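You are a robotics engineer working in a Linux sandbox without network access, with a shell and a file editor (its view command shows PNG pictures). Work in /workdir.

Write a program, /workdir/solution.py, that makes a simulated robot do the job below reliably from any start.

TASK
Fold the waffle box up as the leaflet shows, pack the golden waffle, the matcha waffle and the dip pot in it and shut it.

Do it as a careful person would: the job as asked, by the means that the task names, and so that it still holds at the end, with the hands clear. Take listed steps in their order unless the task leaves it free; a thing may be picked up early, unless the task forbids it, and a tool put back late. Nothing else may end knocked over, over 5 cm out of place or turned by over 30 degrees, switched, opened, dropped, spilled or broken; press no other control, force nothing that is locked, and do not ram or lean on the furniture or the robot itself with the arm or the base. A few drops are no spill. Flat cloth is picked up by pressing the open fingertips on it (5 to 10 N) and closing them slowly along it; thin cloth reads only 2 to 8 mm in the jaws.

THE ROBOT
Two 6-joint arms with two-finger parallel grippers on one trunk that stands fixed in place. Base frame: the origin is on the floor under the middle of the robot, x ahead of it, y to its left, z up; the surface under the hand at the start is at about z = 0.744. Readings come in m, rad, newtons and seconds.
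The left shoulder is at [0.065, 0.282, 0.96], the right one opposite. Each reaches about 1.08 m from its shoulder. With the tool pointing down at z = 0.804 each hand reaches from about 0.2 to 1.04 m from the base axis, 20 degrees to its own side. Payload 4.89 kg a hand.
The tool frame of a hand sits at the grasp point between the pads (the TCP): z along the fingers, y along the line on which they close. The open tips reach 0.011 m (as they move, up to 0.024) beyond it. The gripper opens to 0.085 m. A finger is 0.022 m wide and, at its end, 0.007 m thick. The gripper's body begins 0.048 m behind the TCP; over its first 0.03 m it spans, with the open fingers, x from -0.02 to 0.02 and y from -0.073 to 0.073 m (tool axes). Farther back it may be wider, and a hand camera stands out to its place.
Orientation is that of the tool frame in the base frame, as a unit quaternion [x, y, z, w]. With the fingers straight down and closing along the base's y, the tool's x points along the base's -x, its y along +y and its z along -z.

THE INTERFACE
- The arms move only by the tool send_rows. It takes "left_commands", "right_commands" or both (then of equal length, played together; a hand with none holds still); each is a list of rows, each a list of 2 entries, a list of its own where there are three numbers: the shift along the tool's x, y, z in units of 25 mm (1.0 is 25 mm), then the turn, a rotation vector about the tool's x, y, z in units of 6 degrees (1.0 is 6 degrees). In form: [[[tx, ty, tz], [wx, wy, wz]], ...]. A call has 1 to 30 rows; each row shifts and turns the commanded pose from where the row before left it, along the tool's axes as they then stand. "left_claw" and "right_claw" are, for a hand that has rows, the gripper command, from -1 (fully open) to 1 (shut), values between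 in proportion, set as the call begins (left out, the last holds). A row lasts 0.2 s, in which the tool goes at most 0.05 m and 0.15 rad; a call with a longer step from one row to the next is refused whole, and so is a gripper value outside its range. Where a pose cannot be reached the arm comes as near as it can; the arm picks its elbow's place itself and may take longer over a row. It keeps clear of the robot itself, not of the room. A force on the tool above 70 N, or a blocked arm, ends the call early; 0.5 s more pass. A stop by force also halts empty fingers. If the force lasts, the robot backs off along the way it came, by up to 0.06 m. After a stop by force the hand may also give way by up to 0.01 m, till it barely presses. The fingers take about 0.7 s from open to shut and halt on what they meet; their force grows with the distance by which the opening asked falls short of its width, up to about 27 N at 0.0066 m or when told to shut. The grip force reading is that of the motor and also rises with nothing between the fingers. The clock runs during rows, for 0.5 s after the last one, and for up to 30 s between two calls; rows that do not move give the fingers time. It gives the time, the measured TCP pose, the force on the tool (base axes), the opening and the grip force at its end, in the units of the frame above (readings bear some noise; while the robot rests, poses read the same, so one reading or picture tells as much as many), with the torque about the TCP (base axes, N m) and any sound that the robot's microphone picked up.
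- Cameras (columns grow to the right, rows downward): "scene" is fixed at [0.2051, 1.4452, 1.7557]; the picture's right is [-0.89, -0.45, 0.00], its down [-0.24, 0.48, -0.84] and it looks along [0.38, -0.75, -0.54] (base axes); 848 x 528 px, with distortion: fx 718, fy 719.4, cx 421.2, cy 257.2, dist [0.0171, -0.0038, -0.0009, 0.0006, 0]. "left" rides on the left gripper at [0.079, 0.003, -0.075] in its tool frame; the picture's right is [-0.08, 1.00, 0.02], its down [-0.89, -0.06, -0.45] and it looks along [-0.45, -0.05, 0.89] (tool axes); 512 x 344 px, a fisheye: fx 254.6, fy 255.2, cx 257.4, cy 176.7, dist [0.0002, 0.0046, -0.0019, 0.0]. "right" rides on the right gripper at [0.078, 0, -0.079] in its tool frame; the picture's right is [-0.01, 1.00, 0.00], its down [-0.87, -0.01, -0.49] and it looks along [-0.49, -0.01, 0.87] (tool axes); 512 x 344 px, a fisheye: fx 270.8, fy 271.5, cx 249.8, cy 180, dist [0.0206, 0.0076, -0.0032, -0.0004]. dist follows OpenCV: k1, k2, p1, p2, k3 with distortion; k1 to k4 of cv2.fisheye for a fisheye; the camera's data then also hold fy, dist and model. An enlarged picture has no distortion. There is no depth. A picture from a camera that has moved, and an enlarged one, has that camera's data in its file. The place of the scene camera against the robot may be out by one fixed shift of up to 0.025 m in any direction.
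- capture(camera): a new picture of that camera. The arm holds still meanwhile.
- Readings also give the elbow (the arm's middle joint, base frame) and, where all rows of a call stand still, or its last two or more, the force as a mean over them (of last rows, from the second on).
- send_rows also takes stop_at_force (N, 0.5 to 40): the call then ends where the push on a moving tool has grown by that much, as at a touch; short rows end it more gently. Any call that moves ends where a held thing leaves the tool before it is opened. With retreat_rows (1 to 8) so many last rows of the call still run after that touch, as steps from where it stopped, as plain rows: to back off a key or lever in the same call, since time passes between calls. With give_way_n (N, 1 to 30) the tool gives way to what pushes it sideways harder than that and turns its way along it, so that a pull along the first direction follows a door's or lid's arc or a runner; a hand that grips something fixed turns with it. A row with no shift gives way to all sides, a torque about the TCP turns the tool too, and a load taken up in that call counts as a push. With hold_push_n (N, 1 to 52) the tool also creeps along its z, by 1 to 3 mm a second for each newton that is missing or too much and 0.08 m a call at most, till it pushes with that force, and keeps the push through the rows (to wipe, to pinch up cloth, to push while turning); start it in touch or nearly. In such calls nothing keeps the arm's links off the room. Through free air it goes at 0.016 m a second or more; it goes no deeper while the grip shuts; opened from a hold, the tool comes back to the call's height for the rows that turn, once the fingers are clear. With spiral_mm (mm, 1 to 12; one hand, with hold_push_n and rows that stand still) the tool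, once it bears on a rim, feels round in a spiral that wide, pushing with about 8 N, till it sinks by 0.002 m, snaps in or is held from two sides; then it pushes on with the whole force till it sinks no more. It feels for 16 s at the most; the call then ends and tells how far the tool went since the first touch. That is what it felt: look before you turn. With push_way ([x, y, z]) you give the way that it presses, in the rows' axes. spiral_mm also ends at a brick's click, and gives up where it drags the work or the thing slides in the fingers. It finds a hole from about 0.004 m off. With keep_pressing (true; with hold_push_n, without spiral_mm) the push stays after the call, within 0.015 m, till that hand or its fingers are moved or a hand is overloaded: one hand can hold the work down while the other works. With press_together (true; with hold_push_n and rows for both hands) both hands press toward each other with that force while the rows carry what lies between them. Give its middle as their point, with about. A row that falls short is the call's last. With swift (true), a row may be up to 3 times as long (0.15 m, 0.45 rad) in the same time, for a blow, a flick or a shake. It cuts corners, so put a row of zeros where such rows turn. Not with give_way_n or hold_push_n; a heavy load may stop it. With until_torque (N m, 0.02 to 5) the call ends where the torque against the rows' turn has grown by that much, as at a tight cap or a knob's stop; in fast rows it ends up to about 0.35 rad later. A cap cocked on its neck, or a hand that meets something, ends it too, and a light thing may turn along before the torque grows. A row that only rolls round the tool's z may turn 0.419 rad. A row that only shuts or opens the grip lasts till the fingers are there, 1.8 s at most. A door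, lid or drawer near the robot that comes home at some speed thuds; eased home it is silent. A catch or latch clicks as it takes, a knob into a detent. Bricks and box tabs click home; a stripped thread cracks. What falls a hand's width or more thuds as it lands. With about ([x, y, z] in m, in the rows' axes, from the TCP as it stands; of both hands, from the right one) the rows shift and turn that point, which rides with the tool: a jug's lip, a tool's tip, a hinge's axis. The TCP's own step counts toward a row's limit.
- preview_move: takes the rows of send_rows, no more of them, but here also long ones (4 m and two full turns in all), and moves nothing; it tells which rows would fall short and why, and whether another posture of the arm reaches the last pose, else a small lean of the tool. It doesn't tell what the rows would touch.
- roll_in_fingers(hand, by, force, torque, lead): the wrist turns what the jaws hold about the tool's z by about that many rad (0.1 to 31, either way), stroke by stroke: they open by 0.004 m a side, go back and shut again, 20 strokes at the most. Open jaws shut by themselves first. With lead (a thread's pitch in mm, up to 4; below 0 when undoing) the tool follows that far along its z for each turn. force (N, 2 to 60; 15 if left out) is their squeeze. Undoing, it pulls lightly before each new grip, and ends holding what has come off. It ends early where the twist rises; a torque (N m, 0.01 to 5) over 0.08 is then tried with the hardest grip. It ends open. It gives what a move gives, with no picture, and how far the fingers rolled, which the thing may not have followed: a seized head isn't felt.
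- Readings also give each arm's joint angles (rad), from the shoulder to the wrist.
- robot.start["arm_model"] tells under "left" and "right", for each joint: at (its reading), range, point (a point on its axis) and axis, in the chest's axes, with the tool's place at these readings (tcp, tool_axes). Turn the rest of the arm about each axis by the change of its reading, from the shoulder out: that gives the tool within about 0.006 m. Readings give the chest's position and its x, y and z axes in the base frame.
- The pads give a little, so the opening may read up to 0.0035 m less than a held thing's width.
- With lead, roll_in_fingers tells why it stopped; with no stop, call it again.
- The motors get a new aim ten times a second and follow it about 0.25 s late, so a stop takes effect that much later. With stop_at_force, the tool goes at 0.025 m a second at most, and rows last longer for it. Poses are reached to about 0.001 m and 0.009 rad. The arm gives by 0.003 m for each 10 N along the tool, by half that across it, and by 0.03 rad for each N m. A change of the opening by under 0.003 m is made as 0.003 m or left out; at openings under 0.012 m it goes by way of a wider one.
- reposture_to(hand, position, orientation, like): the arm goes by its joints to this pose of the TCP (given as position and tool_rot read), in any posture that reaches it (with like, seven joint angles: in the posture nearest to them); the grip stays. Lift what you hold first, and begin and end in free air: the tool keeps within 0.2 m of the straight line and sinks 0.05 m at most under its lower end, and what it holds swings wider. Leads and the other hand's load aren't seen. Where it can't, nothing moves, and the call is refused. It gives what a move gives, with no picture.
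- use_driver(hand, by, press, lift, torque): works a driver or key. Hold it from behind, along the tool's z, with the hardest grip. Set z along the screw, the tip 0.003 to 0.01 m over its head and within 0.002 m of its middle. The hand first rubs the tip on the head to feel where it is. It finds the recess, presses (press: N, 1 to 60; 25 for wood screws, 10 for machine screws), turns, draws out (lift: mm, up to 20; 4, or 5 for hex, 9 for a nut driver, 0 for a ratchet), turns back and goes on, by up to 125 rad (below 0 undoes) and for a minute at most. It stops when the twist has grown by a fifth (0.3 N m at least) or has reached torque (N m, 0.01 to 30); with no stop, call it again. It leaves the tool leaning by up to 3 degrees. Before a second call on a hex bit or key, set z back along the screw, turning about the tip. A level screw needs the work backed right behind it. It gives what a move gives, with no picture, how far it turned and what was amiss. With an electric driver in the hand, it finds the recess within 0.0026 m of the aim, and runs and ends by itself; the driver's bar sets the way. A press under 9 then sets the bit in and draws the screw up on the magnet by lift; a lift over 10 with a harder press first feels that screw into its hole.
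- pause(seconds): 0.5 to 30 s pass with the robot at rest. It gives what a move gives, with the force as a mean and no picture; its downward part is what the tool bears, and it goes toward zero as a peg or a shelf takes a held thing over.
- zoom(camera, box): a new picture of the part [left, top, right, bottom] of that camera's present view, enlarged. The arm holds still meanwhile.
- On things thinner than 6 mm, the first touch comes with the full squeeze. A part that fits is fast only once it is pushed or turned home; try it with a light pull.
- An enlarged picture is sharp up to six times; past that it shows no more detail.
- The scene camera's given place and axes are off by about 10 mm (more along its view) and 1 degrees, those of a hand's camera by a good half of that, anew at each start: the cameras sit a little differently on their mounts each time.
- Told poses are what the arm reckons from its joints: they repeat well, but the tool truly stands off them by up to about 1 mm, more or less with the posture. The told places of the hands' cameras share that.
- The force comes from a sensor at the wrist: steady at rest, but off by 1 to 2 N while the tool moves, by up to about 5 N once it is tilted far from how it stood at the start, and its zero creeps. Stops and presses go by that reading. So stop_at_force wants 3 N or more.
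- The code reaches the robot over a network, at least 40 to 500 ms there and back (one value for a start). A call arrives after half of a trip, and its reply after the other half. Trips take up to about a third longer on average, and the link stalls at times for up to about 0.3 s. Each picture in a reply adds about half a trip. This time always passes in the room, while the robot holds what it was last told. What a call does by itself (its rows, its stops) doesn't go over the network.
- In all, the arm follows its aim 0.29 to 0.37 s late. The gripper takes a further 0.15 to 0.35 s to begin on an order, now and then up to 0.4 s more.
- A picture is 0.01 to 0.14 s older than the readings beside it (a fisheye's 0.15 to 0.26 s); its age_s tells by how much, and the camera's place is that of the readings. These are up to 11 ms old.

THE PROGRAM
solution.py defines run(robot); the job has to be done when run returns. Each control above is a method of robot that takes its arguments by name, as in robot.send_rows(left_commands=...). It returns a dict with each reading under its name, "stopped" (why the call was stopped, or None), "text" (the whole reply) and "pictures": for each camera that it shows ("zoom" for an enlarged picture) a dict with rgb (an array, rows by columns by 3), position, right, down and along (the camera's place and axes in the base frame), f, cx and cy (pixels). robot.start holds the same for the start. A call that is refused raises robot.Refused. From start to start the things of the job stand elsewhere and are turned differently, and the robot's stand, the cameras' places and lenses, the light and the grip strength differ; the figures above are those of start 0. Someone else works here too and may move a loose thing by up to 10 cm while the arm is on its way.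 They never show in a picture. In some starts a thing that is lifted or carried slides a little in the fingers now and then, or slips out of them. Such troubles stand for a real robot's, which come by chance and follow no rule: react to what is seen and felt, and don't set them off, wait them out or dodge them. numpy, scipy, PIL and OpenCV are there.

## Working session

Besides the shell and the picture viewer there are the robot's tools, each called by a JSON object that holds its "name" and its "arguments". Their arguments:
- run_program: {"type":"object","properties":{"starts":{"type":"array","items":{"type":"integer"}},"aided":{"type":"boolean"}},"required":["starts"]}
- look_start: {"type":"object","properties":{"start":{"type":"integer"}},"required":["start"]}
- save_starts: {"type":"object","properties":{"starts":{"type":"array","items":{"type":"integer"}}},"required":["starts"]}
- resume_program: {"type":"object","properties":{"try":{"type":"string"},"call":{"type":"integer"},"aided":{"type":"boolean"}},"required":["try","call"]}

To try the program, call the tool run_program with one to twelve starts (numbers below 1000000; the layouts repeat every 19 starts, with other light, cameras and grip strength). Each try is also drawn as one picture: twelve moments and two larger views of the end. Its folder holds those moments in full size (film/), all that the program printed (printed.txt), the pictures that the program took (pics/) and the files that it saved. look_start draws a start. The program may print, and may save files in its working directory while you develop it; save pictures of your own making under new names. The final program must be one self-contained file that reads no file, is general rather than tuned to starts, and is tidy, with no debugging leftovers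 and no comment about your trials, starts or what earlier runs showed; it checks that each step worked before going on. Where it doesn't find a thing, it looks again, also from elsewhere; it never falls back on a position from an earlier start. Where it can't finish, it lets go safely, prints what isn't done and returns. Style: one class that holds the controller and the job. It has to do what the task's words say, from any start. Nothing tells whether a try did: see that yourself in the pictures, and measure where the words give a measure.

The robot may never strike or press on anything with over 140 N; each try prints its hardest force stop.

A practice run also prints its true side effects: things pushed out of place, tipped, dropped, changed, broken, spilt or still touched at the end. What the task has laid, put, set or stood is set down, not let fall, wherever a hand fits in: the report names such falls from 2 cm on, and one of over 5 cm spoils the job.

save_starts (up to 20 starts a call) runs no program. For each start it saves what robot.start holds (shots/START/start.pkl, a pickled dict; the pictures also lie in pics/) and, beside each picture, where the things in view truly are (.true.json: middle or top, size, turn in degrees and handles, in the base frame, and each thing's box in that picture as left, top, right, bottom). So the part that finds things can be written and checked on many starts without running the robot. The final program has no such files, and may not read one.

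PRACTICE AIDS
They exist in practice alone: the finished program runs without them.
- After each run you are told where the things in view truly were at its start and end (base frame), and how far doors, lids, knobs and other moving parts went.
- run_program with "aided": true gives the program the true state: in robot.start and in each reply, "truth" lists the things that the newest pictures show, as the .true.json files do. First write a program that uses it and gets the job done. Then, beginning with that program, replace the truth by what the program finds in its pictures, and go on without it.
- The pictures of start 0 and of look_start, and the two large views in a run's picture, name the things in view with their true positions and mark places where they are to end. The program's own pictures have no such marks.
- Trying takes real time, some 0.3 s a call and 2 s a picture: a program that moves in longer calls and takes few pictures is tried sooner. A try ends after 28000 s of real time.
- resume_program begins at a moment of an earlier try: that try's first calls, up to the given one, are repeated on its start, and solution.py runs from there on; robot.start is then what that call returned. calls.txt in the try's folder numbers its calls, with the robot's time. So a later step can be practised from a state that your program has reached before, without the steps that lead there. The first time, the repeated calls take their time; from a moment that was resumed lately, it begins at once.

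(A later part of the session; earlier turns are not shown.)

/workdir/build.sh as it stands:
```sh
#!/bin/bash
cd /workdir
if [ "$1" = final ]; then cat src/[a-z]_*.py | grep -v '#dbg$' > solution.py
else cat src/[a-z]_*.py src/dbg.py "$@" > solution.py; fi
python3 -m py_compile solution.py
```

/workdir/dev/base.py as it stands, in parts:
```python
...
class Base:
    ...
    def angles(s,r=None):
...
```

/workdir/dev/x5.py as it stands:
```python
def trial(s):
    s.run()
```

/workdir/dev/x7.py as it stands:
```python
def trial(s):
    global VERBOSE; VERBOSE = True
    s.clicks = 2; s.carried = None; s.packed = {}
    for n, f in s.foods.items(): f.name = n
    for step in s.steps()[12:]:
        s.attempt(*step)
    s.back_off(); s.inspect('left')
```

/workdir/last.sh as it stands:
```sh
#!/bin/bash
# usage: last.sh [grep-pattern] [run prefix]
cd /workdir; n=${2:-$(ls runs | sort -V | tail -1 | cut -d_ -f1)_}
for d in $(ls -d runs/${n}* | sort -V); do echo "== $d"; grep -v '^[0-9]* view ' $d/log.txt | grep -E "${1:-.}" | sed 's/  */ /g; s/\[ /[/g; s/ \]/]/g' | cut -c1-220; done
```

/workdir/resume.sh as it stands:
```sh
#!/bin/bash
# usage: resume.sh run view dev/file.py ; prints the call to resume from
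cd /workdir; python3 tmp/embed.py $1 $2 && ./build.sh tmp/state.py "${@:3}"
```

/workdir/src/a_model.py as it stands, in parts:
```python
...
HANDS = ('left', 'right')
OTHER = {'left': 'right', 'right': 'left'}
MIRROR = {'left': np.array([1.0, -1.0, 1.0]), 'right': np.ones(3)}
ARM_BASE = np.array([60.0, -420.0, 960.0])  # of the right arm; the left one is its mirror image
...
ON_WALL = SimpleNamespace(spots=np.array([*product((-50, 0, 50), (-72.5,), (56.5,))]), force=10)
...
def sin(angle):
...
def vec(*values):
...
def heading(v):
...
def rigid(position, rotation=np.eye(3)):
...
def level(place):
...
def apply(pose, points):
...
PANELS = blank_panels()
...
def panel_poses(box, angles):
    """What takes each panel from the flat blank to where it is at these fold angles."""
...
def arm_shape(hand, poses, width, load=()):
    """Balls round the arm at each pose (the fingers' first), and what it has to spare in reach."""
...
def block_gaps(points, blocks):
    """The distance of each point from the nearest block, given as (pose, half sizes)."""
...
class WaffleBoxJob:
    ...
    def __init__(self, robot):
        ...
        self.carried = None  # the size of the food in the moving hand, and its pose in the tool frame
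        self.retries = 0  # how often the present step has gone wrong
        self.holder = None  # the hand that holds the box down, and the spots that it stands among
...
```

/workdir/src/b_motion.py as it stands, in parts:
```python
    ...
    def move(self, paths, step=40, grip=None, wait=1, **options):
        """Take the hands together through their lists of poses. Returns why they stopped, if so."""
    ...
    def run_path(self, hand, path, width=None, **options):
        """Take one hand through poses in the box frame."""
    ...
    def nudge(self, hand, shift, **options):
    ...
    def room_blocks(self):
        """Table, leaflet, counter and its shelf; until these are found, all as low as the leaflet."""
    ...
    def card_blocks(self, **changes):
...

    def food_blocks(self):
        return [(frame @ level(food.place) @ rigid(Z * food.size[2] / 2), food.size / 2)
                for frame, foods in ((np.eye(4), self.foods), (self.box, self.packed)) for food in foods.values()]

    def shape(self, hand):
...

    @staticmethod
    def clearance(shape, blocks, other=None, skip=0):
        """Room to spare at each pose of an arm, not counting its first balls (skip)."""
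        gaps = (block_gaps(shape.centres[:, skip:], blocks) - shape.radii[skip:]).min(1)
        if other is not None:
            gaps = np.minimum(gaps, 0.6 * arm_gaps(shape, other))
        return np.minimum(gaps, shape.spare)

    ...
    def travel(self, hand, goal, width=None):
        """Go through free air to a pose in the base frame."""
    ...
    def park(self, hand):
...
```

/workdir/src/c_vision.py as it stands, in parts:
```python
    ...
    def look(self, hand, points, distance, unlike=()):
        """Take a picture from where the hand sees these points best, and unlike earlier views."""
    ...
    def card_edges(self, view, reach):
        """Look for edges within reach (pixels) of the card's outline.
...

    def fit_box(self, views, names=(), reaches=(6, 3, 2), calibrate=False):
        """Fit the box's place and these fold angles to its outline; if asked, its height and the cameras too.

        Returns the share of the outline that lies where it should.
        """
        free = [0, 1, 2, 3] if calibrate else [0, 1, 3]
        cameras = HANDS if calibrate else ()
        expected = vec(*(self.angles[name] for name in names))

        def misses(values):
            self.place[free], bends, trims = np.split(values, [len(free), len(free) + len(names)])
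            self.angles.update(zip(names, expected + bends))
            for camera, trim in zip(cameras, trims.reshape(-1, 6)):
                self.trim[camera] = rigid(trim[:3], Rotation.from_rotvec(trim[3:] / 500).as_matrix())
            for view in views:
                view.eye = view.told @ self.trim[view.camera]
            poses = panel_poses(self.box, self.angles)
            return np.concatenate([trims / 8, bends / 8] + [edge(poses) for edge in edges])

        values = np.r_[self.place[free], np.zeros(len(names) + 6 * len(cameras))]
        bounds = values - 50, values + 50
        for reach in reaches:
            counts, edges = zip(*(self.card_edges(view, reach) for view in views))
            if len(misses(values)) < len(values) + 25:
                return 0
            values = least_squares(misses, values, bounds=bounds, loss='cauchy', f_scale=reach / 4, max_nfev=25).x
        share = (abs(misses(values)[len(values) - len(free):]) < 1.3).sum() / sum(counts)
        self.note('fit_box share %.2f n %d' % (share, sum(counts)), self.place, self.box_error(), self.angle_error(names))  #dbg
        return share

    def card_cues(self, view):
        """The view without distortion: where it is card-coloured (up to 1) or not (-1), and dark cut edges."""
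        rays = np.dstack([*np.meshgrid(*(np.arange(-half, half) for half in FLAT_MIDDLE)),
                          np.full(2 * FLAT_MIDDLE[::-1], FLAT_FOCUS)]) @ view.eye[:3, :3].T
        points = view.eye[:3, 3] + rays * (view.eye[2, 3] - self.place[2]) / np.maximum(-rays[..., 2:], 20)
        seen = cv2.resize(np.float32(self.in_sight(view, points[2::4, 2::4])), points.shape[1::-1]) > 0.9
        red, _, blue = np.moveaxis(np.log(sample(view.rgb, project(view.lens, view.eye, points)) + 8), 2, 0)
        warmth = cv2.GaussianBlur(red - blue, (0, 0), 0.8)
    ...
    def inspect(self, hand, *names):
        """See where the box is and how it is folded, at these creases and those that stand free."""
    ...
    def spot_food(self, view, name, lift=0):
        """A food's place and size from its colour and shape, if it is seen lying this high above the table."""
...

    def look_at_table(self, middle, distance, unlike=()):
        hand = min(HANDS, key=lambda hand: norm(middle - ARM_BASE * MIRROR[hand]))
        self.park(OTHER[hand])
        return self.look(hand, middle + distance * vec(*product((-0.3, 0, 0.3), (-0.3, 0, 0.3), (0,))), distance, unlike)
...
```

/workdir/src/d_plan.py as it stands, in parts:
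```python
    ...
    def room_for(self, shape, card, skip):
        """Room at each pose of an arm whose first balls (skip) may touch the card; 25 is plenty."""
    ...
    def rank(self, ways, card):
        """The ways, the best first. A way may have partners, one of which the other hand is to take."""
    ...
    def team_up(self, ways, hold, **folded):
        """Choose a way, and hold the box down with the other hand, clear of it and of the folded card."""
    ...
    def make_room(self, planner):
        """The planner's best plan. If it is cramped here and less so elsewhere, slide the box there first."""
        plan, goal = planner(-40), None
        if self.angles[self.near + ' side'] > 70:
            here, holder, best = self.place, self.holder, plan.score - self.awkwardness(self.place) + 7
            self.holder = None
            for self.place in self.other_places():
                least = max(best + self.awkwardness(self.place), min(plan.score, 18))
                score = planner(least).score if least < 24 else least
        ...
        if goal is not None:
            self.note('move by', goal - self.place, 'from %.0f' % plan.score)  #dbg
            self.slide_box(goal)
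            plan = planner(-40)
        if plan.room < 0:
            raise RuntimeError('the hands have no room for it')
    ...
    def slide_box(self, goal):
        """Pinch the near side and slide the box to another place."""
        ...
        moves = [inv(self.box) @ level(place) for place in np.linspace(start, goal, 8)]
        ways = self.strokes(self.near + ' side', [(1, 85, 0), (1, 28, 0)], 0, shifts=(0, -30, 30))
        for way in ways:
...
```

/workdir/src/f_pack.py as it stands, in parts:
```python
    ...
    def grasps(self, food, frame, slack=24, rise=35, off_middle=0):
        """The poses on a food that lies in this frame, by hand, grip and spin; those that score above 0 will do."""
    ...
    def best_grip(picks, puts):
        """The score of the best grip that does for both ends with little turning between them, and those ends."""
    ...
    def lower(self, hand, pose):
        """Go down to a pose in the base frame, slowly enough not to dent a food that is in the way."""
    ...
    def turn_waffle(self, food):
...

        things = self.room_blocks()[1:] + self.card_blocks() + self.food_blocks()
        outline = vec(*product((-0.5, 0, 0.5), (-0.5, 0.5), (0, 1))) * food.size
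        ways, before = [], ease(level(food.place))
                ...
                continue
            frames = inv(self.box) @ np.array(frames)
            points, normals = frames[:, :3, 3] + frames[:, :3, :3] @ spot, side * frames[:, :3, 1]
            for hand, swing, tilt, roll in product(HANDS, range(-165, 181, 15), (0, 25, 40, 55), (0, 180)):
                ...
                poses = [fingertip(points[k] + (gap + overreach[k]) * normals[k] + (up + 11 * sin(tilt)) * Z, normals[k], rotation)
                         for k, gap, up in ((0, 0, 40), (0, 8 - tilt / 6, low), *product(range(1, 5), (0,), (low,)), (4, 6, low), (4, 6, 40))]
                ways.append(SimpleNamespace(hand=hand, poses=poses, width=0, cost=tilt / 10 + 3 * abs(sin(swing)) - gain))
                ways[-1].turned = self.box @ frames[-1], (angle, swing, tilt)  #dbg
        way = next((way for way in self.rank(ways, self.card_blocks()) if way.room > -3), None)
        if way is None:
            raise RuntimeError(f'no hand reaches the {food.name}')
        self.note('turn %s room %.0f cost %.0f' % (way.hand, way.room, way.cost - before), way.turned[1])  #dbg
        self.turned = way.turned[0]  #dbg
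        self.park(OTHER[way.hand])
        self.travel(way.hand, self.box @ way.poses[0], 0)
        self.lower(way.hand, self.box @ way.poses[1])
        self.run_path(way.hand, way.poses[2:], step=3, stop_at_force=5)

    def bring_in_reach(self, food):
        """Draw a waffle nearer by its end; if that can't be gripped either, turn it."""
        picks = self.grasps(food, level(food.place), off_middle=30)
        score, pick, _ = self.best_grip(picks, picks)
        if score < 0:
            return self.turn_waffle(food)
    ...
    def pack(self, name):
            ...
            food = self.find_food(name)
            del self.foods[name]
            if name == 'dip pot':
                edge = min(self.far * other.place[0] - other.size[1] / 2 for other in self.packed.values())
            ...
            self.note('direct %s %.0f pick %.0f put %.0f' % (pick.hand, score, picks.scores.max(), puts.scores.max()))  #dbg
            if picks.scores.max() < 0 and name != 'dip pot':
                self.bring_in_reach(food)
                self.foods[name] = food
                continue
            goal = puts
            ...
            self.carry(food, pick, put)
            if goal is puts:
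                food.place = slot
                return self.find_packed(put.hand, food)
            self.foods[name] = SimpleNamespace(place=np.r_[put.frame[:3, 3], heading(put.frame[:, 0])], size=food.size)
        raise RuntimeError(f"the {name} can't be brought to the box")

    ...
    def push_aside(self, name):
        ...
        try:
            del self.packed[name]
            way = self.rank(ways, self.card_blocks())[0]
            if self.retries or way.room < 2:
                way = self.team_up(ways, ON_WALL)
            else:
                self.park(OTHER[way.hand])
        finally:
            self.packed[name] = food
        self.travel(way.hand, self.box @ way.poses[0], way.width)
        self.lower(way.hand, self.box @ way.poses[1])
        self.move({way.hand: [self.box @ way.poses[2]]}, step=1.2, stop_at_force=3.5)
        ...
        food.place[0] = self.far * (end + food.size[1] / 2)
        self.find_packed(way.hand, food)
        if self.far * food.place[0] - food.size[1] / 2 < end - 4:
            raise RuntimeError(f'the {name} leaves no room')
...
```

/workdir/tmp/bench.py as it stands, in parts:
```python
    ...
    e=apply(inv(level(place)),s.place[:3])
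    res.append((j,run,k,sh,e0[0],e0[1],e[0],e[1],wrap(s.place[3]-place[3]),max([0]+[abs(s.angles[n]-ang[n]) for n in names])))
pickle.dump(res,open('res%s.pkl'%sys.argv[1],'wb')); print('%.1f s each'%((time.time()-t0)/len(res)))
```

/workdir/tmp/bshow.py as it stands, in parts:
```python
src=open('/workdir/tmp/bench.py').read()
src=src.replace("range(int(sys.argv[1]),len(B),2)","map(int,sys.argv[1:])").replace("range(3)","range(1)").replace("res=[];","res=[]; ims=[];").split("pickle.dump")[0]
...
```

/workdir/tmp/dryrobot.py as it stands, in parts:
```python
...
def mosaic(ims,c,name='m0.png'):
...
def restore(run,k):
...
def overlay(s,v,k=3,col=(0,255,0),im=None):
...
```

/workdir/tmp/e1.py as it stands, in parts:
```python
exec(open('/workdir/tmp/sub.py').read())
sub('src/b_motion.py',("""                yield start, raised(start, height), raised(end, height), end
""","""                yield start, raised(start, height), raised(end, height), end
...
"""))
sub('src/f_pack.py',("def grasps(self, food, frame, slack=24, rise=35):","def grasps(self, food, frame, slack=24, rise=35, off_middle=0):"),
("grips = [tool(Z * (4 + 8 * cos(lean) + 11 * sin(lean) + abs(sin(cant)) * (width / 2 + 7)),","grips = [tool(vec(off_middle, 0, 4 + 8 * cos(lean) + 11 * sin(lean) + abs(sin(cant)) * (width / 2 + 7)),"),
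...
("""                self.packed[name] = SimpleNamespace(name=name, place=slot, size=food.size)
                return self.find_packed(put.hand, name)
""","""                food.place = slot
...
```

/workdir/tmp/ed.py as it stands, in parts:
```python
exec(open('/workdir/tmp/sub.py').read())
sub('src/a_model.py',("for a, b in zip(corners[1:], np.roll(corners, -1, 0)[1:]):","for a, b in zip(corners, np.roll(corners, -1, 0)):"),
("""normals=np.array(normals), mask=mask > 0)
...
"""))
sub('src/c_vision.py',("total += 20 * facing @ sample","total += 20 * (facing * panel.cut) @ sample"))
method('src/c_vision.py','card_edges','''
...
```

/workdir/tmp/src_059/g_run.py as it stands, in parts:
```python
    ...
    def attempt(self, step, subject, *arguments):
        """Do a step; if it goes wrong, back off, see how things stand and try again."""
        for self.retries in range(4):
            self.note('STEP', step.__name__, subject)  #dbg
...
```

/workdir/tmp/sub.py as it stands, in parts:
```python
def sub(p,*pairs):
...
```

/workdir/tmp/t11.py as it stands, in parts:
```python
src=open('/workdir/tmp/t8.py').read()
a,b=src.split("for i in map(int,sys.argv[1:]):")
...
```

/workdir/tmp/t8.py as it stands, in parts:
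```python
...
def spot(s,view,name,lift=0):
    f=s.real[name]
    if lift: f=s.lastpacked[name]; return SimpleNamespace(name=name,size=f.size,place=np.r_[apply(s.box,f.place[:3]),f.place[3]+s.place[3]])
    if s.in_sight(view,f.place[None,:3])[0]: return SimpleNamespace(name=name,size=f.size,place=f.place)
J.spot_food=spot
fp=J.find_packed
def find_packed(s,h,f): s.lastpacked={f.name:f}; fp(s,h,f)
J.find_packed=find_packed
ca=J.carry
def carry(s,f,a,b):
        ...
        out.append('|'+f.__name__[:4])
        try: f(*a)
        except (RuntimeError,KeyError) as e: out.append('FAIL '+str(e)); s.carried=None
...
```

```bash
cd /workdir && python3 - <<'EOF'
exec(open('/workdir/tmp/sub.py').read())
sub('src/a_model.py',("        self.retries = 0 ","        self.subject = None  # what the present step works on\n        self.retries = 0 "))
sub('src/b_motion.py',("""    def food_blocks(self):
""","""    def food_blocks(self):
        \"\"\"The foods, but for the one that is being worked on.\"\"\"
"""),("for frame, foods in ((np.eye(4), self.foods), (self.box, self.packed)) for food in foods.values()]",
"for frame, foods in ((np.eye(4), self.foods), (self.box, self.packed))\n                for name, food in foods.items() if name != self.subject]"))
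sub('src/g_run.py',("        for self.retries in range(4):","        self.subject = subject\n        for self.retries in range(4):"))
sub('tmp/t8.py',("        try: f(*a)","        s.subject=a[0]\n        try: f(*a)"))
sub('src/f_pack.py',
("things = self.room_blocks()[1:] + self.card_blocks() + self.food_blocks()\n        outline","things = self.room_blocks()[1:] + self.food_blocks()\n        outline"),
("            frames = inv(self.box) @ np.array(frames)\n","            frames = np.array(frames)\n"),
("""                ways.append(SimpleNamespace(hand=hand, poses=poses, width=0, cost=tilt / 10 + 3 * abs(sin(swing)) - gain))
                ways[-1].turned = self.box @ frames[-1], (angle, swing, tilt)  #dbg
        way = next((way for way in self.rank(ways, self.card_blocks()) if way.room > -3), None)
        if way is None:
            raise RuntimeError(f'no hand reaches the {food.name}')
        self.note('turn %s room %.0f cost %.0f' % (way.hand, way.room, way.cost - before), way.turned[1])  #dbg
        self.turned = way.turned[0]  #dbg
        self.park(OTHER[way.hand])
        self.travel(way.hand, self.box @ way.poses[0], 0)
        self.lower(way.hand, self.box @ way.poses[1])
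        self.run_path(way.hand, way.poses[2:], step=3, stop_at_force=5)
""","""                shape = arm_shape(hand, poses, 0)
                if self.room_for(shape, [], 0).min() > 0:
                    ways.append(SimpleNamespace(hand=hand, poses=poses, shape=shape, swept=swept,
                                                cost=tilt / 10 + 3 * abs(sin(swing)) - gain))
                    ways[-1].turned = frames[-1], (angle, swing, tilt)  #dbg
        if not ways:
            raise RuntimeError(f'no hand reaches the {food.name}')
        ways = sorted(ways, key=lambda way: way.cost)[:30]

        def planner(_):
            card = self.card_blocks()
            for way in ways:
                way.room = min(self.room_for(way.shape, card, 0).min(), block_gaps(way.swept, card).min() - 8)
                way.score = way.room + 15 * np.sign(way.room) - (way.cost - ways[0].cost) / 2
            return max(ways, key=lambda way: way.score)

        way = self.make_room(planner)
        self.note('turn %s room %.0f cost %.0f' % (way.hand, way.room, way.cost - before), way.turned[1])  #dbg
        self.turned = way.turned[0]  #dbg
        self.park(OTHER[way.hand])
        self.travel(way.hand, way.poses[0], 0)
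        self.lower(way.hand, way.poses[1])
        self.move({way.hand: way.poses[2:-2]}, step=3, stop_at_force=5)
        self.log('turned', way.hand)  #dbg
        self.nudge(way.hand, 35 * Z)
"""),
("(4, 6, low), (4, 6, 40))]","(4, 0, 40))]"),("way.poses[2:-2]","way.poses[2:-1]"),
("""        \"\"\"Draw a waffle nearer by its end; if that can't be gripped either, turn it.\"\"\"
        picks = self.grasps(food, level(food.place), off_middle=30)
        score, pick, _ = self.best_grip(picks, picks)
""","""        \"\"\"Slide the box out of the way, or draw a waffle nearer by its end, or else turn it.\"\"\"
        def planner(_):
            room = max(self.grasps(food, level(food.place), off_middle=off).scores.max() - off / 3 for off in offsets)
            return SimpleNamespace(score=room, room=room)

        offsets = (0,) if food.name == 'dip pot' else (0, 30)
        with suppress(RuntimeError):
            self.make_room(planner)
        if food.name == 'dip pot' or self.grasps(food, level(food.place)).scores.max() > 0:
            return
        picks = self.grasps(food, level(food.place), off_middle=30)
        score, pick, _ = self.best_grip(picks, picks)
"""),
("""            del self.foods[name]
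""","""            if self.lies_in_box(food):
                return self.find_packed(self.nearest(self.place[:3]), food)
"""),
("""            if picks.scores.max() < 0 and name != 'dip pot':
                self.bring_in_reach(food)
                self.foods[name] = food
""","""            if picks.scores.max() < 0:
                self.bring_in_reach(food)
"""),
("""            if goal is puts:
                food.place = slot
                return self.find_packed(put.hand, food)
            self.foods[name] = SimpleNamespace(place=np.r_[put.frame[:3, 3], heading(put.frame[:, 0])], size=food.size)
""","""            food.place = np.r_[put.frame[:3, 3], heading(put.frame[:, 0])]
            if goal is puts:
                return self.find_packed(put.hand, food)
"""),
("""        try:
            del self.packed[name]
            way = self.rank(ways, self.card_blocks())[0]
            if self.retries or way.room < 2:
                way = self.team_up(ways, ON_WALL)
            else:
                self.park(OTHER[way.hand])
        finally:
            self.packed[name] = food
""","""        way = self.rank(ways, self.card_blocks())[0]
        if self.retries or way.room < 2:
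            way = self.team_up(ways, ON_WALL)
        else:
            self.park(OTHER[way.hand])
"""),
("""        self.find_packed(way.hand, food)
        if self.far * food.place[0] - food.size[1] / 2 < end - 4:""","""        food = self.find_packed(way.hand, name)
        if self.far * food.place[0] - food.size[1] / 2 < end - 4:"""),
("self.find_packed(put.hand, food)","self.find_packed(put.hand, name)"),("self.find_packed(self.nearest(self.place[:3]), food)","self.find_packed(self.nearest(food.place[:3]), name)"))
method('src/f_pack.py','find_packed','''
    def lies_in_box(self, food):
        return abs(apply(inv(self.box), food.place[:3])).max() < 75

    def find_packed(self, hand, name):
        """Make sure by sight that a food lies on the box's floor, and note where."""
        self.inspect(hand)
        views = []
        for distance in (240, 290, 200):
            views.append(self.look(hand, apply(self.box, vec(*product((-70, 0, 70), (-55, 0, 55), (10,)))), distance, views))
            food = self.spot_food(views[-1], name, 3)
            if food and self.lies_in_box(food):
                self.note('packed', food.size, self.food_error(name, level(food.place)))  #dbg
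                food.size = (self.foods.pop(name, None) or self.packed[name]).size
                food.place = np.r_[apply(inv(self.box), food.place[:3]), food.place[3] - self.place[3]]
                self.note('  at', food.place)  #dbg
                self.packed[name] = food
                return food
        raise RuntimeError(f'the {name} is not in the box')
''')
sub('src/c_vision.py',("""    def look_at_table(self, middle, distance, unlike=()):
        hand = min(HANDS, key=lambda hand: norm(middle - ARM_BASE * MIRROR[hand]))
""","""    @staticmethod
    def nearest(point):
        return min(HANDS, key=lambda hand: norm(point - ARM_BASE * MIRROR[hand]))

    def look_at_table(self, middle, distance, unlike=()):
        hand = self.nearest(middle)
"""))
sub('src/d_plan.py',("""            self.slide_box(goal)
            plan = planner(-40)
        if plan.room < 0:""","""            self.slide_box(goal)
        plan = planner(-40)
        if plan.room < 0:"""),
("""        plan, goal = planner(-40), None
""","""        present, goal = planner(-40).score, None
"""),("self.holder, plan.score - self","self.holder, present - self"),("min(plan.score, 18))","min(present, 18), -40)"),("'from %.0f' % plan.score","'from %.0f' % present"),
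("[(1, 85, 0), (1, 28, 0)]","[(1, 85, 0), (1, 34 if self.packed else 28, 0)]"))
sub('tmp/t8.py',("""    if lift: f=s.lastpacked[name]; return SimpleNamespace(name=name,size=f.size,place=np.r_[apply(s.box,f.place[:3]),f.place[3]+s.place[3]])
""","""    if name in s.packed: f=s.packed[name]; return SimpleNamespace(name=name,size=f.size,place=np.r_[apply(s.box,f.place[:3]),f.place[3]+s.place[3]])
"""),("""fp=J.find_packed
def find_packed(s,h,f): s.lastpacked={f.name:f}; fp(s,h,f)
J.find_packed=find_packed
""",""))
EOF
./build.sh dev/x5.py; ./dry.sh tmp/t8.py 2 4 5 9 15 18 | sed 's/|push |pack/|/g'
```

```text
2 21s sim 586 |pack R -243,-243,45 move by [-130.7 201.3 0. 0. ] from -36 slide L turn L:8/-31 (60, 150, 55) by60 L 33,38,45 lean30 h120 | R 16,43,35 lean13 h120 | R 23,37,45 lean30 h120 |shut L* L:24/0*
4 19s sim 540 |pack R 23,37,45 lean21 h250 | R -59,-59,21 turn R:25/-34 (60, 150, 40) by60 R 17,39,21 lean30 h253 travel R 27 lack 9.2 | R 40,43,45 lean10 h180 |shut R:25/8* R*
5 18s sim 518 |pack R 31,41,45 lean10 h120 | R -111,-111,30 turn R:21/-29 (25, 135, 40) by25 R 16,35,30 lean30 h120 | R 38,41,45 lean20 h120 |shut L* L*
9 22s sim 626 |pack R -169,-169,45 turn R:23/-34 (60, 150, 40) by60 R -70,39,45 stage R 14 lean41 h248 L 43,45,45 lean0 h250 | R 18,39,28 lean8 travel R 35 lack 2.5 h120 travel R 15 lack 2.3 | L 28,41,45 lean20 h120 |shut move by [-59.1 58.7 0. -24. ] from 20 slide L:25/4 L* L*
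15 13s sim 603 |pack R -30,-30,45 draw R 12 [-30. 52.] R 14,37,45 stage R 21 lean21 h67 L 43,45,45 lean0 h250 | L 17,41,42 lean31 h250 | R 39,41,45 lean20 h250 |shut R:25/8* R:25/4*
18 28s sim 528 |pack L 41,45,45 lean0 h120 | L -282,-282,32 turn L:5/-30 (60, 150, 55) by60 L 27,37,32 lean30 h120 | L h120 |shut L* move by [-27. 29.5 0. -24. ] from -40 slide L:25/4 L*
```

```bash
cd /workdir && ./resume.sh 055_start2 48 dev/x7.py
```

```text
resume 055_start2 call 429
```

{"name": "resume_program", "arguments": {"try": "055_start2", "call": 429, "aided": true}}

```text
start 2: the program ran to its end; ended at 2487 s after 561 calls; force stops 0; side effects: none; picture: runs/060_start2/film.png
truly, at the start (base frame, m): waffle box middle [0.812, 0.155, 0.75], turned 7.0 degrees; golden waffle middle [1.043, 0.084, 0.758], turned -103.0 degrees; waffle box inside top [0.812, 0.157, 0.751], turned 7.0 degrees; matcha waffle middle [0.925, -0.134, 0.758], turned -170.0 degrees; dip pot middle [1.045, -0.147, 0.76], turned 116.0 degrees; waffle box left back ear middle [0.683, 0.243, 0.75], turned to 0.0 degrees (shut 90.0, open 0.0); waffle box left lid wing middle [0.681, 0.346, 0.75], turned to 0.0 degrees (shut 90.0, open 0.0); waffle box left side middle [0.695, 0.141, 0.75], turned to -0.0 degrees (shut 90.0, open 0.0); waffle box back wall middle [0.8, 0.258, 0.75], turned to -0.0 degrees (shut 90.0, open 0.0); waffle box lid middle [0.788, 0.355, 0.75], turned to 0.0 degrees (shut 90.0, open 0.0); waffle box lid flap middle [0.777, 0.448, 0.75], turned to 0.0 degrees (shut 90.0, open 0.0); waffle box left front ear middle [0.707, 0.039, 0.75], turned to -0.0 degrees (shut 90.0, open 0.0); waffle box right lid wing middle [0.894, 0.371, 0.75],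 turned to 0.0 degrees (shut 90.0, open 0.0); waffle box right back ear middle [0.917, 0.271, 0.75], turned to 0.0 degrees (shut 90.0, open 0.0); waffle box front wall middle [0.824, 0.053, 0.75], turned to -0.0 degrees (shut 90.0, open 0.0); waffle box right side middle [0.929, 0.169, 0.75], turned to -0.0 degrees (shut 90.0, open 0.0)
truly, at the end (base frame, m): waffle box wall top middle [0.636, 0.336, 0.804], turned to 80.4 degrees (shut 90.0, open 0.0); waffle box lid middle [0.594, 0.405, 0.803], turned to 92.1 degrees (shut 90.0, open 0.0); waffle box lid flap middle [0.632, 0.343, 0.781], turned to 87.7 degrees (shut 90.0, open 0.0); waffle box inner wall middle [0.634, 0.339, 0.778], turned to 98.7 degrees (shut 90.0, open 0.0); waffle box front wall middle [0.638, 0.333, 0.777], turned to 89.5 degrees (shut 90.0, open 0.0); waffle box right lid wing middle [0.668, 0.447, 0.783], turned to 95.7 degrees (shut 90.0, open 0.0); waffle box right side middle [0.675, 0.447, 0.777], turned to 89.3 degrees (shut 90.0, open 0.0); waffle box left lid wing middle [0.523, 0.357, 0.783], turned to 94.6 degrees (shut 90.0, open 0.0); waffle box left side middle [0.519, 0.35, 0.777], turned to 89.3 degrees (shut 90.0, open 0.0); waffle box back wall middle [0.556, 0.465, 0.777], turned to 87.9 degrees (shut 90.0, open 0.0)
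truly, parts that move: waffle box left back ear turns from 90 (shut) to 0 (open) degrees: 0 at the start, 0 to 90 on the way, 89.8 at the end; waffle box left lid wing turns from 90 (shut) to 0 (open) degrees: 0 at the start, 0 to 94.6 on the way, 94.6 at the end; waffle box left side turns from 90 (shut) to 0 (open) degrees: -0 at the start, -0 to 89.3 on the way, 89.3 at the end; waffle box back wall turns from 90 (shut) to 0 (open) degrees: -0 at the start, -0 to 90.5 on the way, 87.9 at the end; waffle box lid turns from 90 (shut) to 0 (open) degrees: 0 at the start, 0 to 92.1 on the way, 92.1 at the end; waffle box lid flap turns from 90 (shut) to 0 (open) degrees: 0 at the start, 0 to 95.1 on the way, 87.7 at the end; waffle box left front ear turns from 90 (shut) to 0 (open) degrees: -0 at the start, -0 to 89.6 on the way, 89.6 at the end; waffle box right lid wing turns from 90 (shut) to 0 (open) degrees: 0 at the start, 0 to 96.3 on the way, 95.7 at the end
```

```bash
cd /workdir; ./last.sh | grep -v resync
```

```text
== runs/060_start2
1289 STEP pack golden waffle
1295 found [100.3 48.1 21.] g: true-est [-1. -0.1 -0.3] yaw 0 t0 [99 47 19]
1295 direct right -245 pick -245 put 45
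1295 move by [-132.4 204.6 0. -0.6] from -37
1295 slide left room 25 cost 0
1312 fit_box share 0.62 n 336 [731.1 196. 748.3 32.2] true-est [-1.1 -1.7 0.2] yaw 0.8 t0 BW 37/30 L -7/5
1322 fit_box share 0.66 n 658 [730.4 195.7 748.3 32.5] true-est [-0.4 -1.7 0.2] yaw 0.5 t0 BW 38/30 L -5/5
1354 fit_box share 0.59 n 336 [597. 400.9 748.3 31.7] true-est [-1. -1.6 0.2] yaw 0.3 t0 BW 35/30 L -2/5
1363 fit_box share 0.60 n 669 [597.1 401. 748.3 31.7] true-est [-1.1 -1.6 0.2] yaw 0.3 t0 BW 34/30 L -2/5
1363 turn left room 7 cost -31 (75, 135, 55)
1400 turned l at [171. -445.4 20.7] err [1.5 1.9 0.7] F [0.7 0.2 1.8] w0.0 FW=89.6 IW=99 RS=89.3 WT=80.2 true-est [-1.1 -1.6 0.2] yaw 0.3 t0
1410 found [101.1 47.4 21.] g: true-est [-1.2 0.8 -0.3] yaw -0 t0 [99 47 19]
1410 direct left 36 pick 39 put 45
1415 food_shift [0. 0. 0.] 1.00 g: true-est [-1.2 0.8 -0.3] yaw -0 t0 [99 47 19]
1498 touch at 46.6
1526 food_shift [4. -2. 0.] 0.90 g: true-est [-2.8 -0.3 -1.4] yaw 0 t0 [99 47 19]
1544 >> ["stopped in row 11 (left hand): the force on the tool changed by as much as was asked; the commanded pose now lies on the row's line, as far along as t"]
1554 fit_box share 0.56 n 337 [597.6 401.4 748.3 31.7] true-est [-1.8 -1.7 0.2] yaw 0.3 t0 BW 37/30 L -8/5
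1563 fit_box share 0.60 n 668 [596.9 400.8 748.3 31.7] true-est [-0.9 -1.6 0.2] yaw 0.3 t0 BW 35/30 L -2/5
1567 packed [99.1 46.6 21.] g: true-est [-1. 0.4 -0.3] yaw 0 t0 [99 47 19]
1567 at [21.4 2.3 3. 90.3]
1567 STEP push_aside golden waffle
1601 pushed l at [20. 2.2 5.1] err [0.4 -0.2 -0.4] F [-0.3 0.2 0.1] w39.7 BW=29.9 LBE=84 LLW=94.6 LS=89.3 L=5.2 RBE=84.1 RLW=96.3 true-est [-0.9 -1.6 0.2] yaw 0.3 t0
1607 fit_box share 0.63 n 336 [596.7 400.7 748.3 31.8] true-est [-0.6 -1.6 0.2] yaw 0.2 t0 BW 38/30 L -6/5
1618 fit_box share 0.59 n 669 [597. 400.9 748.3 31.6] true-est [-1. -1.6 0.2] yaw 0.4 t0 BW 33/30 L -1/5
1622 packed [100.4 46.6 21.] g: true-est [0.1 -0.4 -0.3] yaw 0 t0 [99 47 19]
1622 at [53.8 2. 3. 90.4]
1622 STEP pack matcha waffle
1640 found [101.6 49.1 21.] m: true-est [-0.7 0.4 -0.3] yaw -0 t0 [99 47 19]
1640 direct right 10 pick 43 put 30
1640 stage right 15
1648 food_shift [0. -1. 0.] 1.00 m: true-est [-0.7 0.4 -0.3] yaw -0 t0 [99 47 19]
1781 touch at 45.9
1782 >> ['stopped in row 3 (right hand): the held thing left the tool; the commanded pose is now the measured one']
1806 food_shift [-2. 1. 0.] 0.82 m: true-est [-1.8 0.1 0.4] yaw 0 t0 [99 47 19]
1839 found [101.4 48.4 21.] m: true-est [0.2 -0.2 -0.3] yaw -0 t0 [99 47 19]
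1839 direct left 30 pick 45 put 30
1845 food_shift [0. 0. 0.] 1.00 m: true-est [-0.2 0.2 -0.3] yaw -0 t0 [99 47 19]
1961 touch at 46.0
1988 food_shift [-1. -1. 0.] 0.88 m: true-est [-1.2 0.1 1.1] yaw 0 t0 [99 47 19]
2016 fit_box share 0.55 n 336 [597.3 401.2 748.3 31.9] true-est [-1.5 -1.7 0.2] yaw 0.1 t0 BW 35/30 L -1/5
2025 fit_box share 0.56 n 670 [597. 401. 748.3 31.6] true-est [-1.1 -1.7 0.2] yaw 0.4 t0 BW 33/30 L -0/5
2030 packed [97.9 45.4 21.] m: true-est [-1.1 -0.2 -0.3] yaw 0 t0 [99 47 19]
2030 at [-22. 3.9 3. 90.4]
2030 STEP push_aside matcha waffle
2062 pushed l at [-28.7 3.8 4.5] err [0. -0.2 -1.] F [-0.8 0.2 0.1] w39.7 true-est [-1.1 -1.7 0.2] yaw 0.4 t0
2069 fit_box share 0.57 n 336 [596.8 400.9 748.3 31.7] true-est [-0.8 -1.7 0.2] yaw 0.3 t0 BW 33/30 L 2/5
2078 fit_box share 0.64 n 669 [596.9 401. 748.3 31.7] true-est [-1. -1.8 0.2] yaw 0.3 t0 BW 35/30 L -2/5
2082 packed [97.9 45.4 21.] m: true-est [-0.1 0.4 -0.3] yaw 0 t0 [99 47 19]
2082 at [5.6 2.7 3. 90.3]
2082 STEP pack dip pot
2096 found [47.9 47.9 24.] d: true-est [0.1 1. -0.3] yaw -6 t0 [48 48 23]
2096 direct right 22 pick 37 put 45
2104 food_shift [-3. -1. 0.] 1.00 d: true-est [1. 0.2 -0.3] yaw -81 t0 [48 48 23]
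2204 touch at 46.3
2224 food_shift [-3. -2. 0.] 0.94 d: true-est [0.8 -0.7 0.3] yaw -81 t0 [48 48 23]
2243 >> ["stopped in row 12 (right hand): the force on the tool changed by as much as was asked; the commanded pose now lies on the row's line, as far along as "]
2255 fit_box share 0.62 n 296 [597.1 400.7 748.3 31.8] true-est [-1. -1.4 0.2] yaw 0.2 t0 BW 35/30 L -1/5
2264 fit_box share 0.58 n 714 [597.9 400.9 748.3 31.8] true-est [-1.8 -1.2 0.2] yaw 0.2 t0 BW 34/30 L -0/5
2269 packed [47.2 47.2 24.] d: true-est [-0.2 0.3 -0.3] yaw 54 t0 [48 48 23]
2269 at [-44.5 3.1 3. 45.2]
2269 STEP shut ('back wall', 'lid', 'flap')
2269 team left room 25 cost 0 hold 1
2284 press r at [5.6 -64.4 62.] err [1.4 0.1 4.1] F [1.8 -0.4 7.8] w0.0 true-est [-1.8 -1.2 0.2] yaw 0.2 t0
2290 fit_box share 0.53 n 315 [597.3 401.1 748.3 31.5] true-est [-1.4 -1.6 0.2] yaw 0.5 t0 BW 37/30 L -6/5
2299 fit_box share 0.58 n 628 [596.8 400.8 748.3 31.6] true-est [-0.8 -1.6 0.2] yaw 0.4 t0 BW 35/30 L -2/5
2316 sw l [-69.3 158.3] F [2.2 0.2] BW=90.5 L=33 LF=58.9 RBE=90 H [1.7 -1.3 7.9] [-0.8 -1.6 0.2] yaw 0.4 t0
2336 sw l [238.8 123.5] F [0.3 -0.3] L=11.1 LF=51.3 RBE=84.9 H [0.9 -0.9 8.4] [-0.8 -1.6 0.2] yaw 0.4 t0
2340 fit_box share 0.47 n 301 [597.5 400.9 748.3 31.5] true-est [-1.4 -1.4 0.2] yaw 0.5 t0 BW 44/33 L -11/11
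2350 fit_box share 0.53 n 609 [597.4 400.7 748.3 31.4] true-est [-1.2 -1.2 0.2] yaw 0.6 t0 BW 37/33 L 2/11
2350 CHECK back wall BW=32.7
2350 team left room 25 cost 0 hold 1
2375 press r at [-49.8 -65.6 65.] err [1.8 0.1 4.1] F [1.1 1.9 9.4] w0.0 true-est [-1.2 -1.2 0.2] yaw 0.6 t0
2379 fit_box share 0.53 n 314 [597.5 400.7 748.3 31.4] true-est [-1.4 -1.2 0.2] yaw 0.6 t0 BW 42/33 L -10/11
2388 fit_box share 0.55 n 621 [597.3 400.6 748.3 31.4] true-est [-1.1 -1.2 0.2] yaw 0.6 t0 BW 36/33 L 3/11
2406 sw l [1.6 45.] F [0.3 0.9] BW=89.4 LBE=89.6 L=53.3 RBE=89.6 H [0.3 0.5 9.4] [-1.1 -1.2 0.2] yaw 0.6 t0
2413 sw l [2.2 45.2] F [1.1 -0.1] BW=90.5 L=64.3
2413 68 l at [0.5 41.7 56.3] err [0.3 0.5 1.] F [1.1 1.1 -0.1] w75.2 true-est [-0.8 -2.5 0.2] yaw 0.6 t0
2417 tuck r at [0.8 -69. 80.6] err [0.8 -1.2 -0.3] F [0.5 -3.8 1.3] w0.0 BW=85.6 L=73.4 LF=94.1 true-est [-1.1 -1.2 0.2] yaw 0.6 t0
2420 in r at [0.9 -72.1 61.6] err [0.9 -1.1 1.1] F [-1.6 -3.5 4.5] w0.0 BW=86.5 L=80 LF=95.1 true-est [-0.6 -0.3 0.2] yaw 0.6 t0
2420 in l at [0.3 41. 50.6] err [0.3 0.9 0.3] F [1.9 2.1 -2.1] w75.2 true-est [-0.6 -0.3 0.2] yaw 0.6 t0
2426 sw l [2.2 45.] F [0.7 -0.1] BW=88 L=91.5 LF=88.3
2447 held l at [0.4 40.3 40.9] err [0.4 0.5 0.5] F [1.7 0.6 -1.1] w75.2 true-est [-1.1 -1.2 0.2] yaw 0.6 t0
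2451 sw l [21.4 100.3] F [-0.1 -2.3] 
2460 fit_box share 0.75 n 258 [597.1 399.8 748.3 31.8] true-est [-0.5 -0.6 0.2] yaw 0.2 t0 BW 89/88 L 91/92
2466 fit_box share 0.77 n 525 [597.3 399.8 748.3 31.8] true-est [-0.7 -0.5 0.2] yaw 0.2 t0 BW 89/88 L 91/92
2466 CHECK lid 
2487 fit_box share 0.73 n 257 [602.5 402.7 748.3 31.9] true-est [-6.6 -0.3 0.2] yaw 0.1 t0 
```

View /workdir/runs/060_start2/film.png

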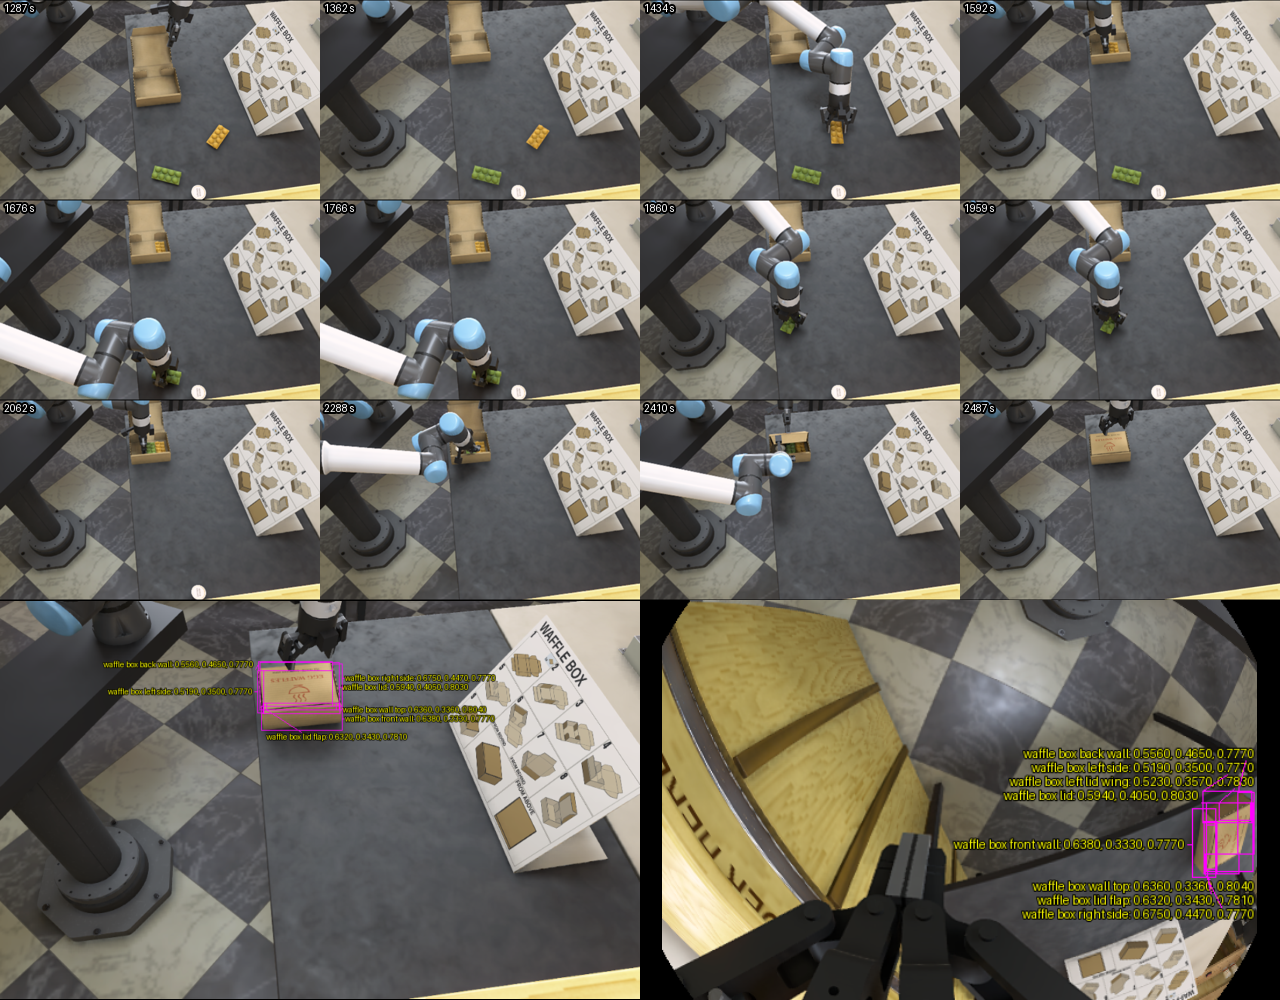

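```bash
cd /workdir
cp -r src tmp/src_060; grep -n "view" runs/060_start2/log.txt | tail -12
```

```text
97:2255 view 78 right
99:2264 view 79 right
101:2269 view 80 right
108:2290 view 81 left
110:2299 view 82 left
114:2340 view 83 left
116:2350 view 84 left
122:2379 view 85 left
124:2388 view 86 left
135:2460 view 87 left
137:2466 view 88 left
140:2487 view 89 left
```

```bash
cd /workdir && python3 tmp/mkbench.py && P="sag=1" ./dry.sh tmp/bench.py 0 1 >/dev/null; python3 tmp/bsum.py; python3 - <<'EOF'
exec(open('/workdir/tmp/sub.py').read())
method('src/c_vision.py','fit_box','''
    def fit_box(self, views, names=(), reaches=(6, 3, 2), calibrate=False):
        """Fit the box's place and these fold angles to its outline; if asked, its height and the cameras too.

        Returns the share of the outline that lies where it should.
        """
        free = [0, 1, 2, 3] if calibrate else [0, 1, 3]
        cameras = HANDS if calibrate else ()
        loose = [name for name, panel in PANELS.items() if panel.parent == 'lid' and self.angles[name] > 20]
        doubts = {**dict.fromkeys(loose, P_.get('d1', 3)), **dict.fromkeys(names, P_.get('d2', 10))}
        expected = vec(*(self.angles[name] for name in doubts))

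        def misses(values):
            self.place[free], bends, trims = np.split(values, [len(free), len(free) + len(doubts)])
            self.angles.update(zip(doubts, expected + bends))
            for camera, trim in zip(cameras, trims.reshape(-1, 6)):
                self.trim[camera] = rigid(trim[:3], Rotation.from_rotvec(trim[3:] / 500).as_matrix())
            for view in views:
                view.eye = view.told @ self.trim[view.camera]
            poses = panel_poses(self.box, self.angles)
            return np.concatenate([edge(poses) for edge in edges])

        def costs(values, scale):
            miss = misses(values) / scale
            return np.r_[values[len(free):] / spreads, scale * np.sign(miss) * np.sqrt(np.log1p(miss ** 2))]

        spreads = vec(*doubts.values(), *[8] * 6 * len(cameras))
        values = np.r_[self.place[free], 0 * spreads]
        for reach in reaches:
            counts, edges = zip(*(self.card_edges(view, reach) for view in views))
            if len(misses(values)) < 30:
                return 0
            values = least_squares(costs, values, args=[reach / 4], max_nfev=25).x
        share = (abs(misses(values)) < 1.3).sum() / sum(counts)
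        self.note('fit_box share %.2f n %d' % (share, sum(counts)), self.place, self.box_error(), self.angle_error(doubts))  #dbg
        return share
''')
sub('tmp/bench.py',("max([0]+[abs(s.angles[n]-ang[n]) for n in names])","max([0]+[abs(s.angles[n]-ang[n]) for n in names if n!='inner wall'])"))
EOF
./build.sh dev/x5.py; for p in "sag=1,d1=.1" "sag=1" "sag=1,d1=6,d2=10" "sag=1,d1=6,d2=20,r=(8,5,3,2)"; do echo $p; P="$p" ./dry.sh tmp/bench.py 0 1 | tail -1; python3 tmp/bsum.py; done
```

```text
149
  early 180 match 1.2/1.9/2.5/3.4 fit 1.1/1.4/1.8/2.4 ang 0.0/3.9/8.3/14.7 share 0.61/0.74
  tray 174 match 1.7/2.7/4.3/7.4 fit 1.5/2.2/3.8/6.2 ang 2.9/8.4/16.2/42.7 share 0.46/0.65
  tipped 93 match 1.7/3.5/7.9/14.8 fit 1.3/2.3/5.0/13.5 ang 2.3/4.2/7.1/18.4 share 0.51/0.74
sag=1,d1=.1
0.3 s each
  early 180 match 1.2/1.9/2.5/3.4 fit 1.1/1.4/1.7/2.4 ang 0.0/1.7/4.8/12.3 share 0.61/0.74
  tray 174 match 1.7/2.7/4.3/7.4 fit 1.5/2.3/3.8/6.2 ang 3.0/8.0/16.0/42.7 share 0.46/0.65
  tipped 93 match 1.7/3.5/7.9/14.8 fit 1.3/2.4/5.0/13.5 ang 2.3/4.1/7.2/18.4 share 0.50/0.73
sag=1
0.3 s each
  early 180 match 1.2/1.9/2.5/3.4 fit 1.1/1.4/1.7/2.4 ang 0.0/1.7/4.8/12.3 share 0.61/0.74
  tray 174 match 1.7/2.7/4.3/7.4 fit 1.5/2.2/3.8/6.1 ang 2.2/4.2/8.7/42.7 share 0.49/0.72
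  tipped 93 match 1.7/3.5/7.9/14.8 fit 1.3/2.4/4.9/13.5 ang 2.4/4.6/7.2/18.4 share 0.51/0.75
sag=1,d1=6,d2=10
0.2 s each
  early 180 match 1.2/1.9/2.5/3.4 fit 1.1/1.4/1.7/2.4 ang 0.0/1.7/4.8/12.3 share 0.61/0.74
  tray 174 match 1.7/2.7/4.3/7.4 fit 1.5/2.2/3.8/6.1 ang 2.1/4.0/8.2/42.7 share 0.49/0.72
  tipped 93 match 1.7/3.5/7.9/14.8 fit 1.3/2.4/4.9/13.5 ang 2.4/4.6/7.2/18.4 share 0.53/0.74
sag=1,d1=6,d2=20,r=(8,5,3,2)
0.3 s each
  early 180 match 1.2/1.9/2.5/3.4 fit 1.1/1.4/1.8/2.7 ang 0.0/1.8/4.2/12.1 share 0.58/0.73
  tray 174 match 1.7/2.7/4.3/7.4 fit 1.5/2.3/4.2/6.7 ang 2.2/3.8/6.9/42.6 share 0.48/0.71
  tipped 93 match 1.7/3.5/7.9/14.8 fit 1.3/2.3/4.9/13.5 ang 2.4/4.2/7.1/18.4 share 0.51/0.74
```

```bash
cd /workdir && sed -i "s/P_.get('d1', 3)/5/; s/P_.get('d2', 10)/15/" src/c_vision.py && ./build.sh dev/x5.py && cat > tmp/v3.py <<'EOF'
exec(open('/workdir/tmp/dryrobot.py').read())
ims=[]
for run,k in [('060_start2',k) for k in (83,87,88,89)]:
    s,v=restore(run,k); s.look=lambda *a:v; s.inspect('left')
    im=overlay(s,v,1.3,(0,0,255)); px,us,fo=s.edges
    for q in px[fo]: cv2.circle(im,tuple(np.int32(((q+.5)*1.3-.5)*16).tolist()),16,(255,255,0),-1,cv2.LINE_AA,4)
    ims.append(im)
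    if k==89: c=s.card_cues(v)[0]; ims[2]=cv2.resize(np.uint8(np.dstack([c*100+128]*3)),im.shape[1::-1])
mosaic(ims,2)
EOF
python3 tmp/v3.py
```

```text
fit_box share 0.67 n 301 [597.1 400.5 748.3  31.7] true-est [-0.9 -1.2  0.2] yaw 0.3 t0 F 52/51 LW 96/? RW 98/96 BW 38/33 L 6/11
fit_box share 0.71 n 598 [597.1 400.5 748.3  31.8] true-est [-0.9 -1.2  0.2] yaw 0.2 t0 F 51/51 LW 96/? RW 97/96 BW 36/33 L 8/11
fit_box share 0.75 n 256 [597.1 399.7 748.3  31.8] true-est [-0.4 -0.5  0.2] yaw 0.2 t0 F 88/88 LW 87/95 RW 97/96
fit_box share 0.79 n 267 [597.4 399.7 748.3  31.8] true-est [-0.7 -0.4  0.2] yaw 0.2 t0 F 88/88 LW 87/95 RW 97/96
fit_box share 0.74 n 256 [597.  399.3 748.3  31.8] true-est [-0.1 -0.3  0.2] yaw 0.2 t0 F 88/88 LW 87/95 RW 97/96
```

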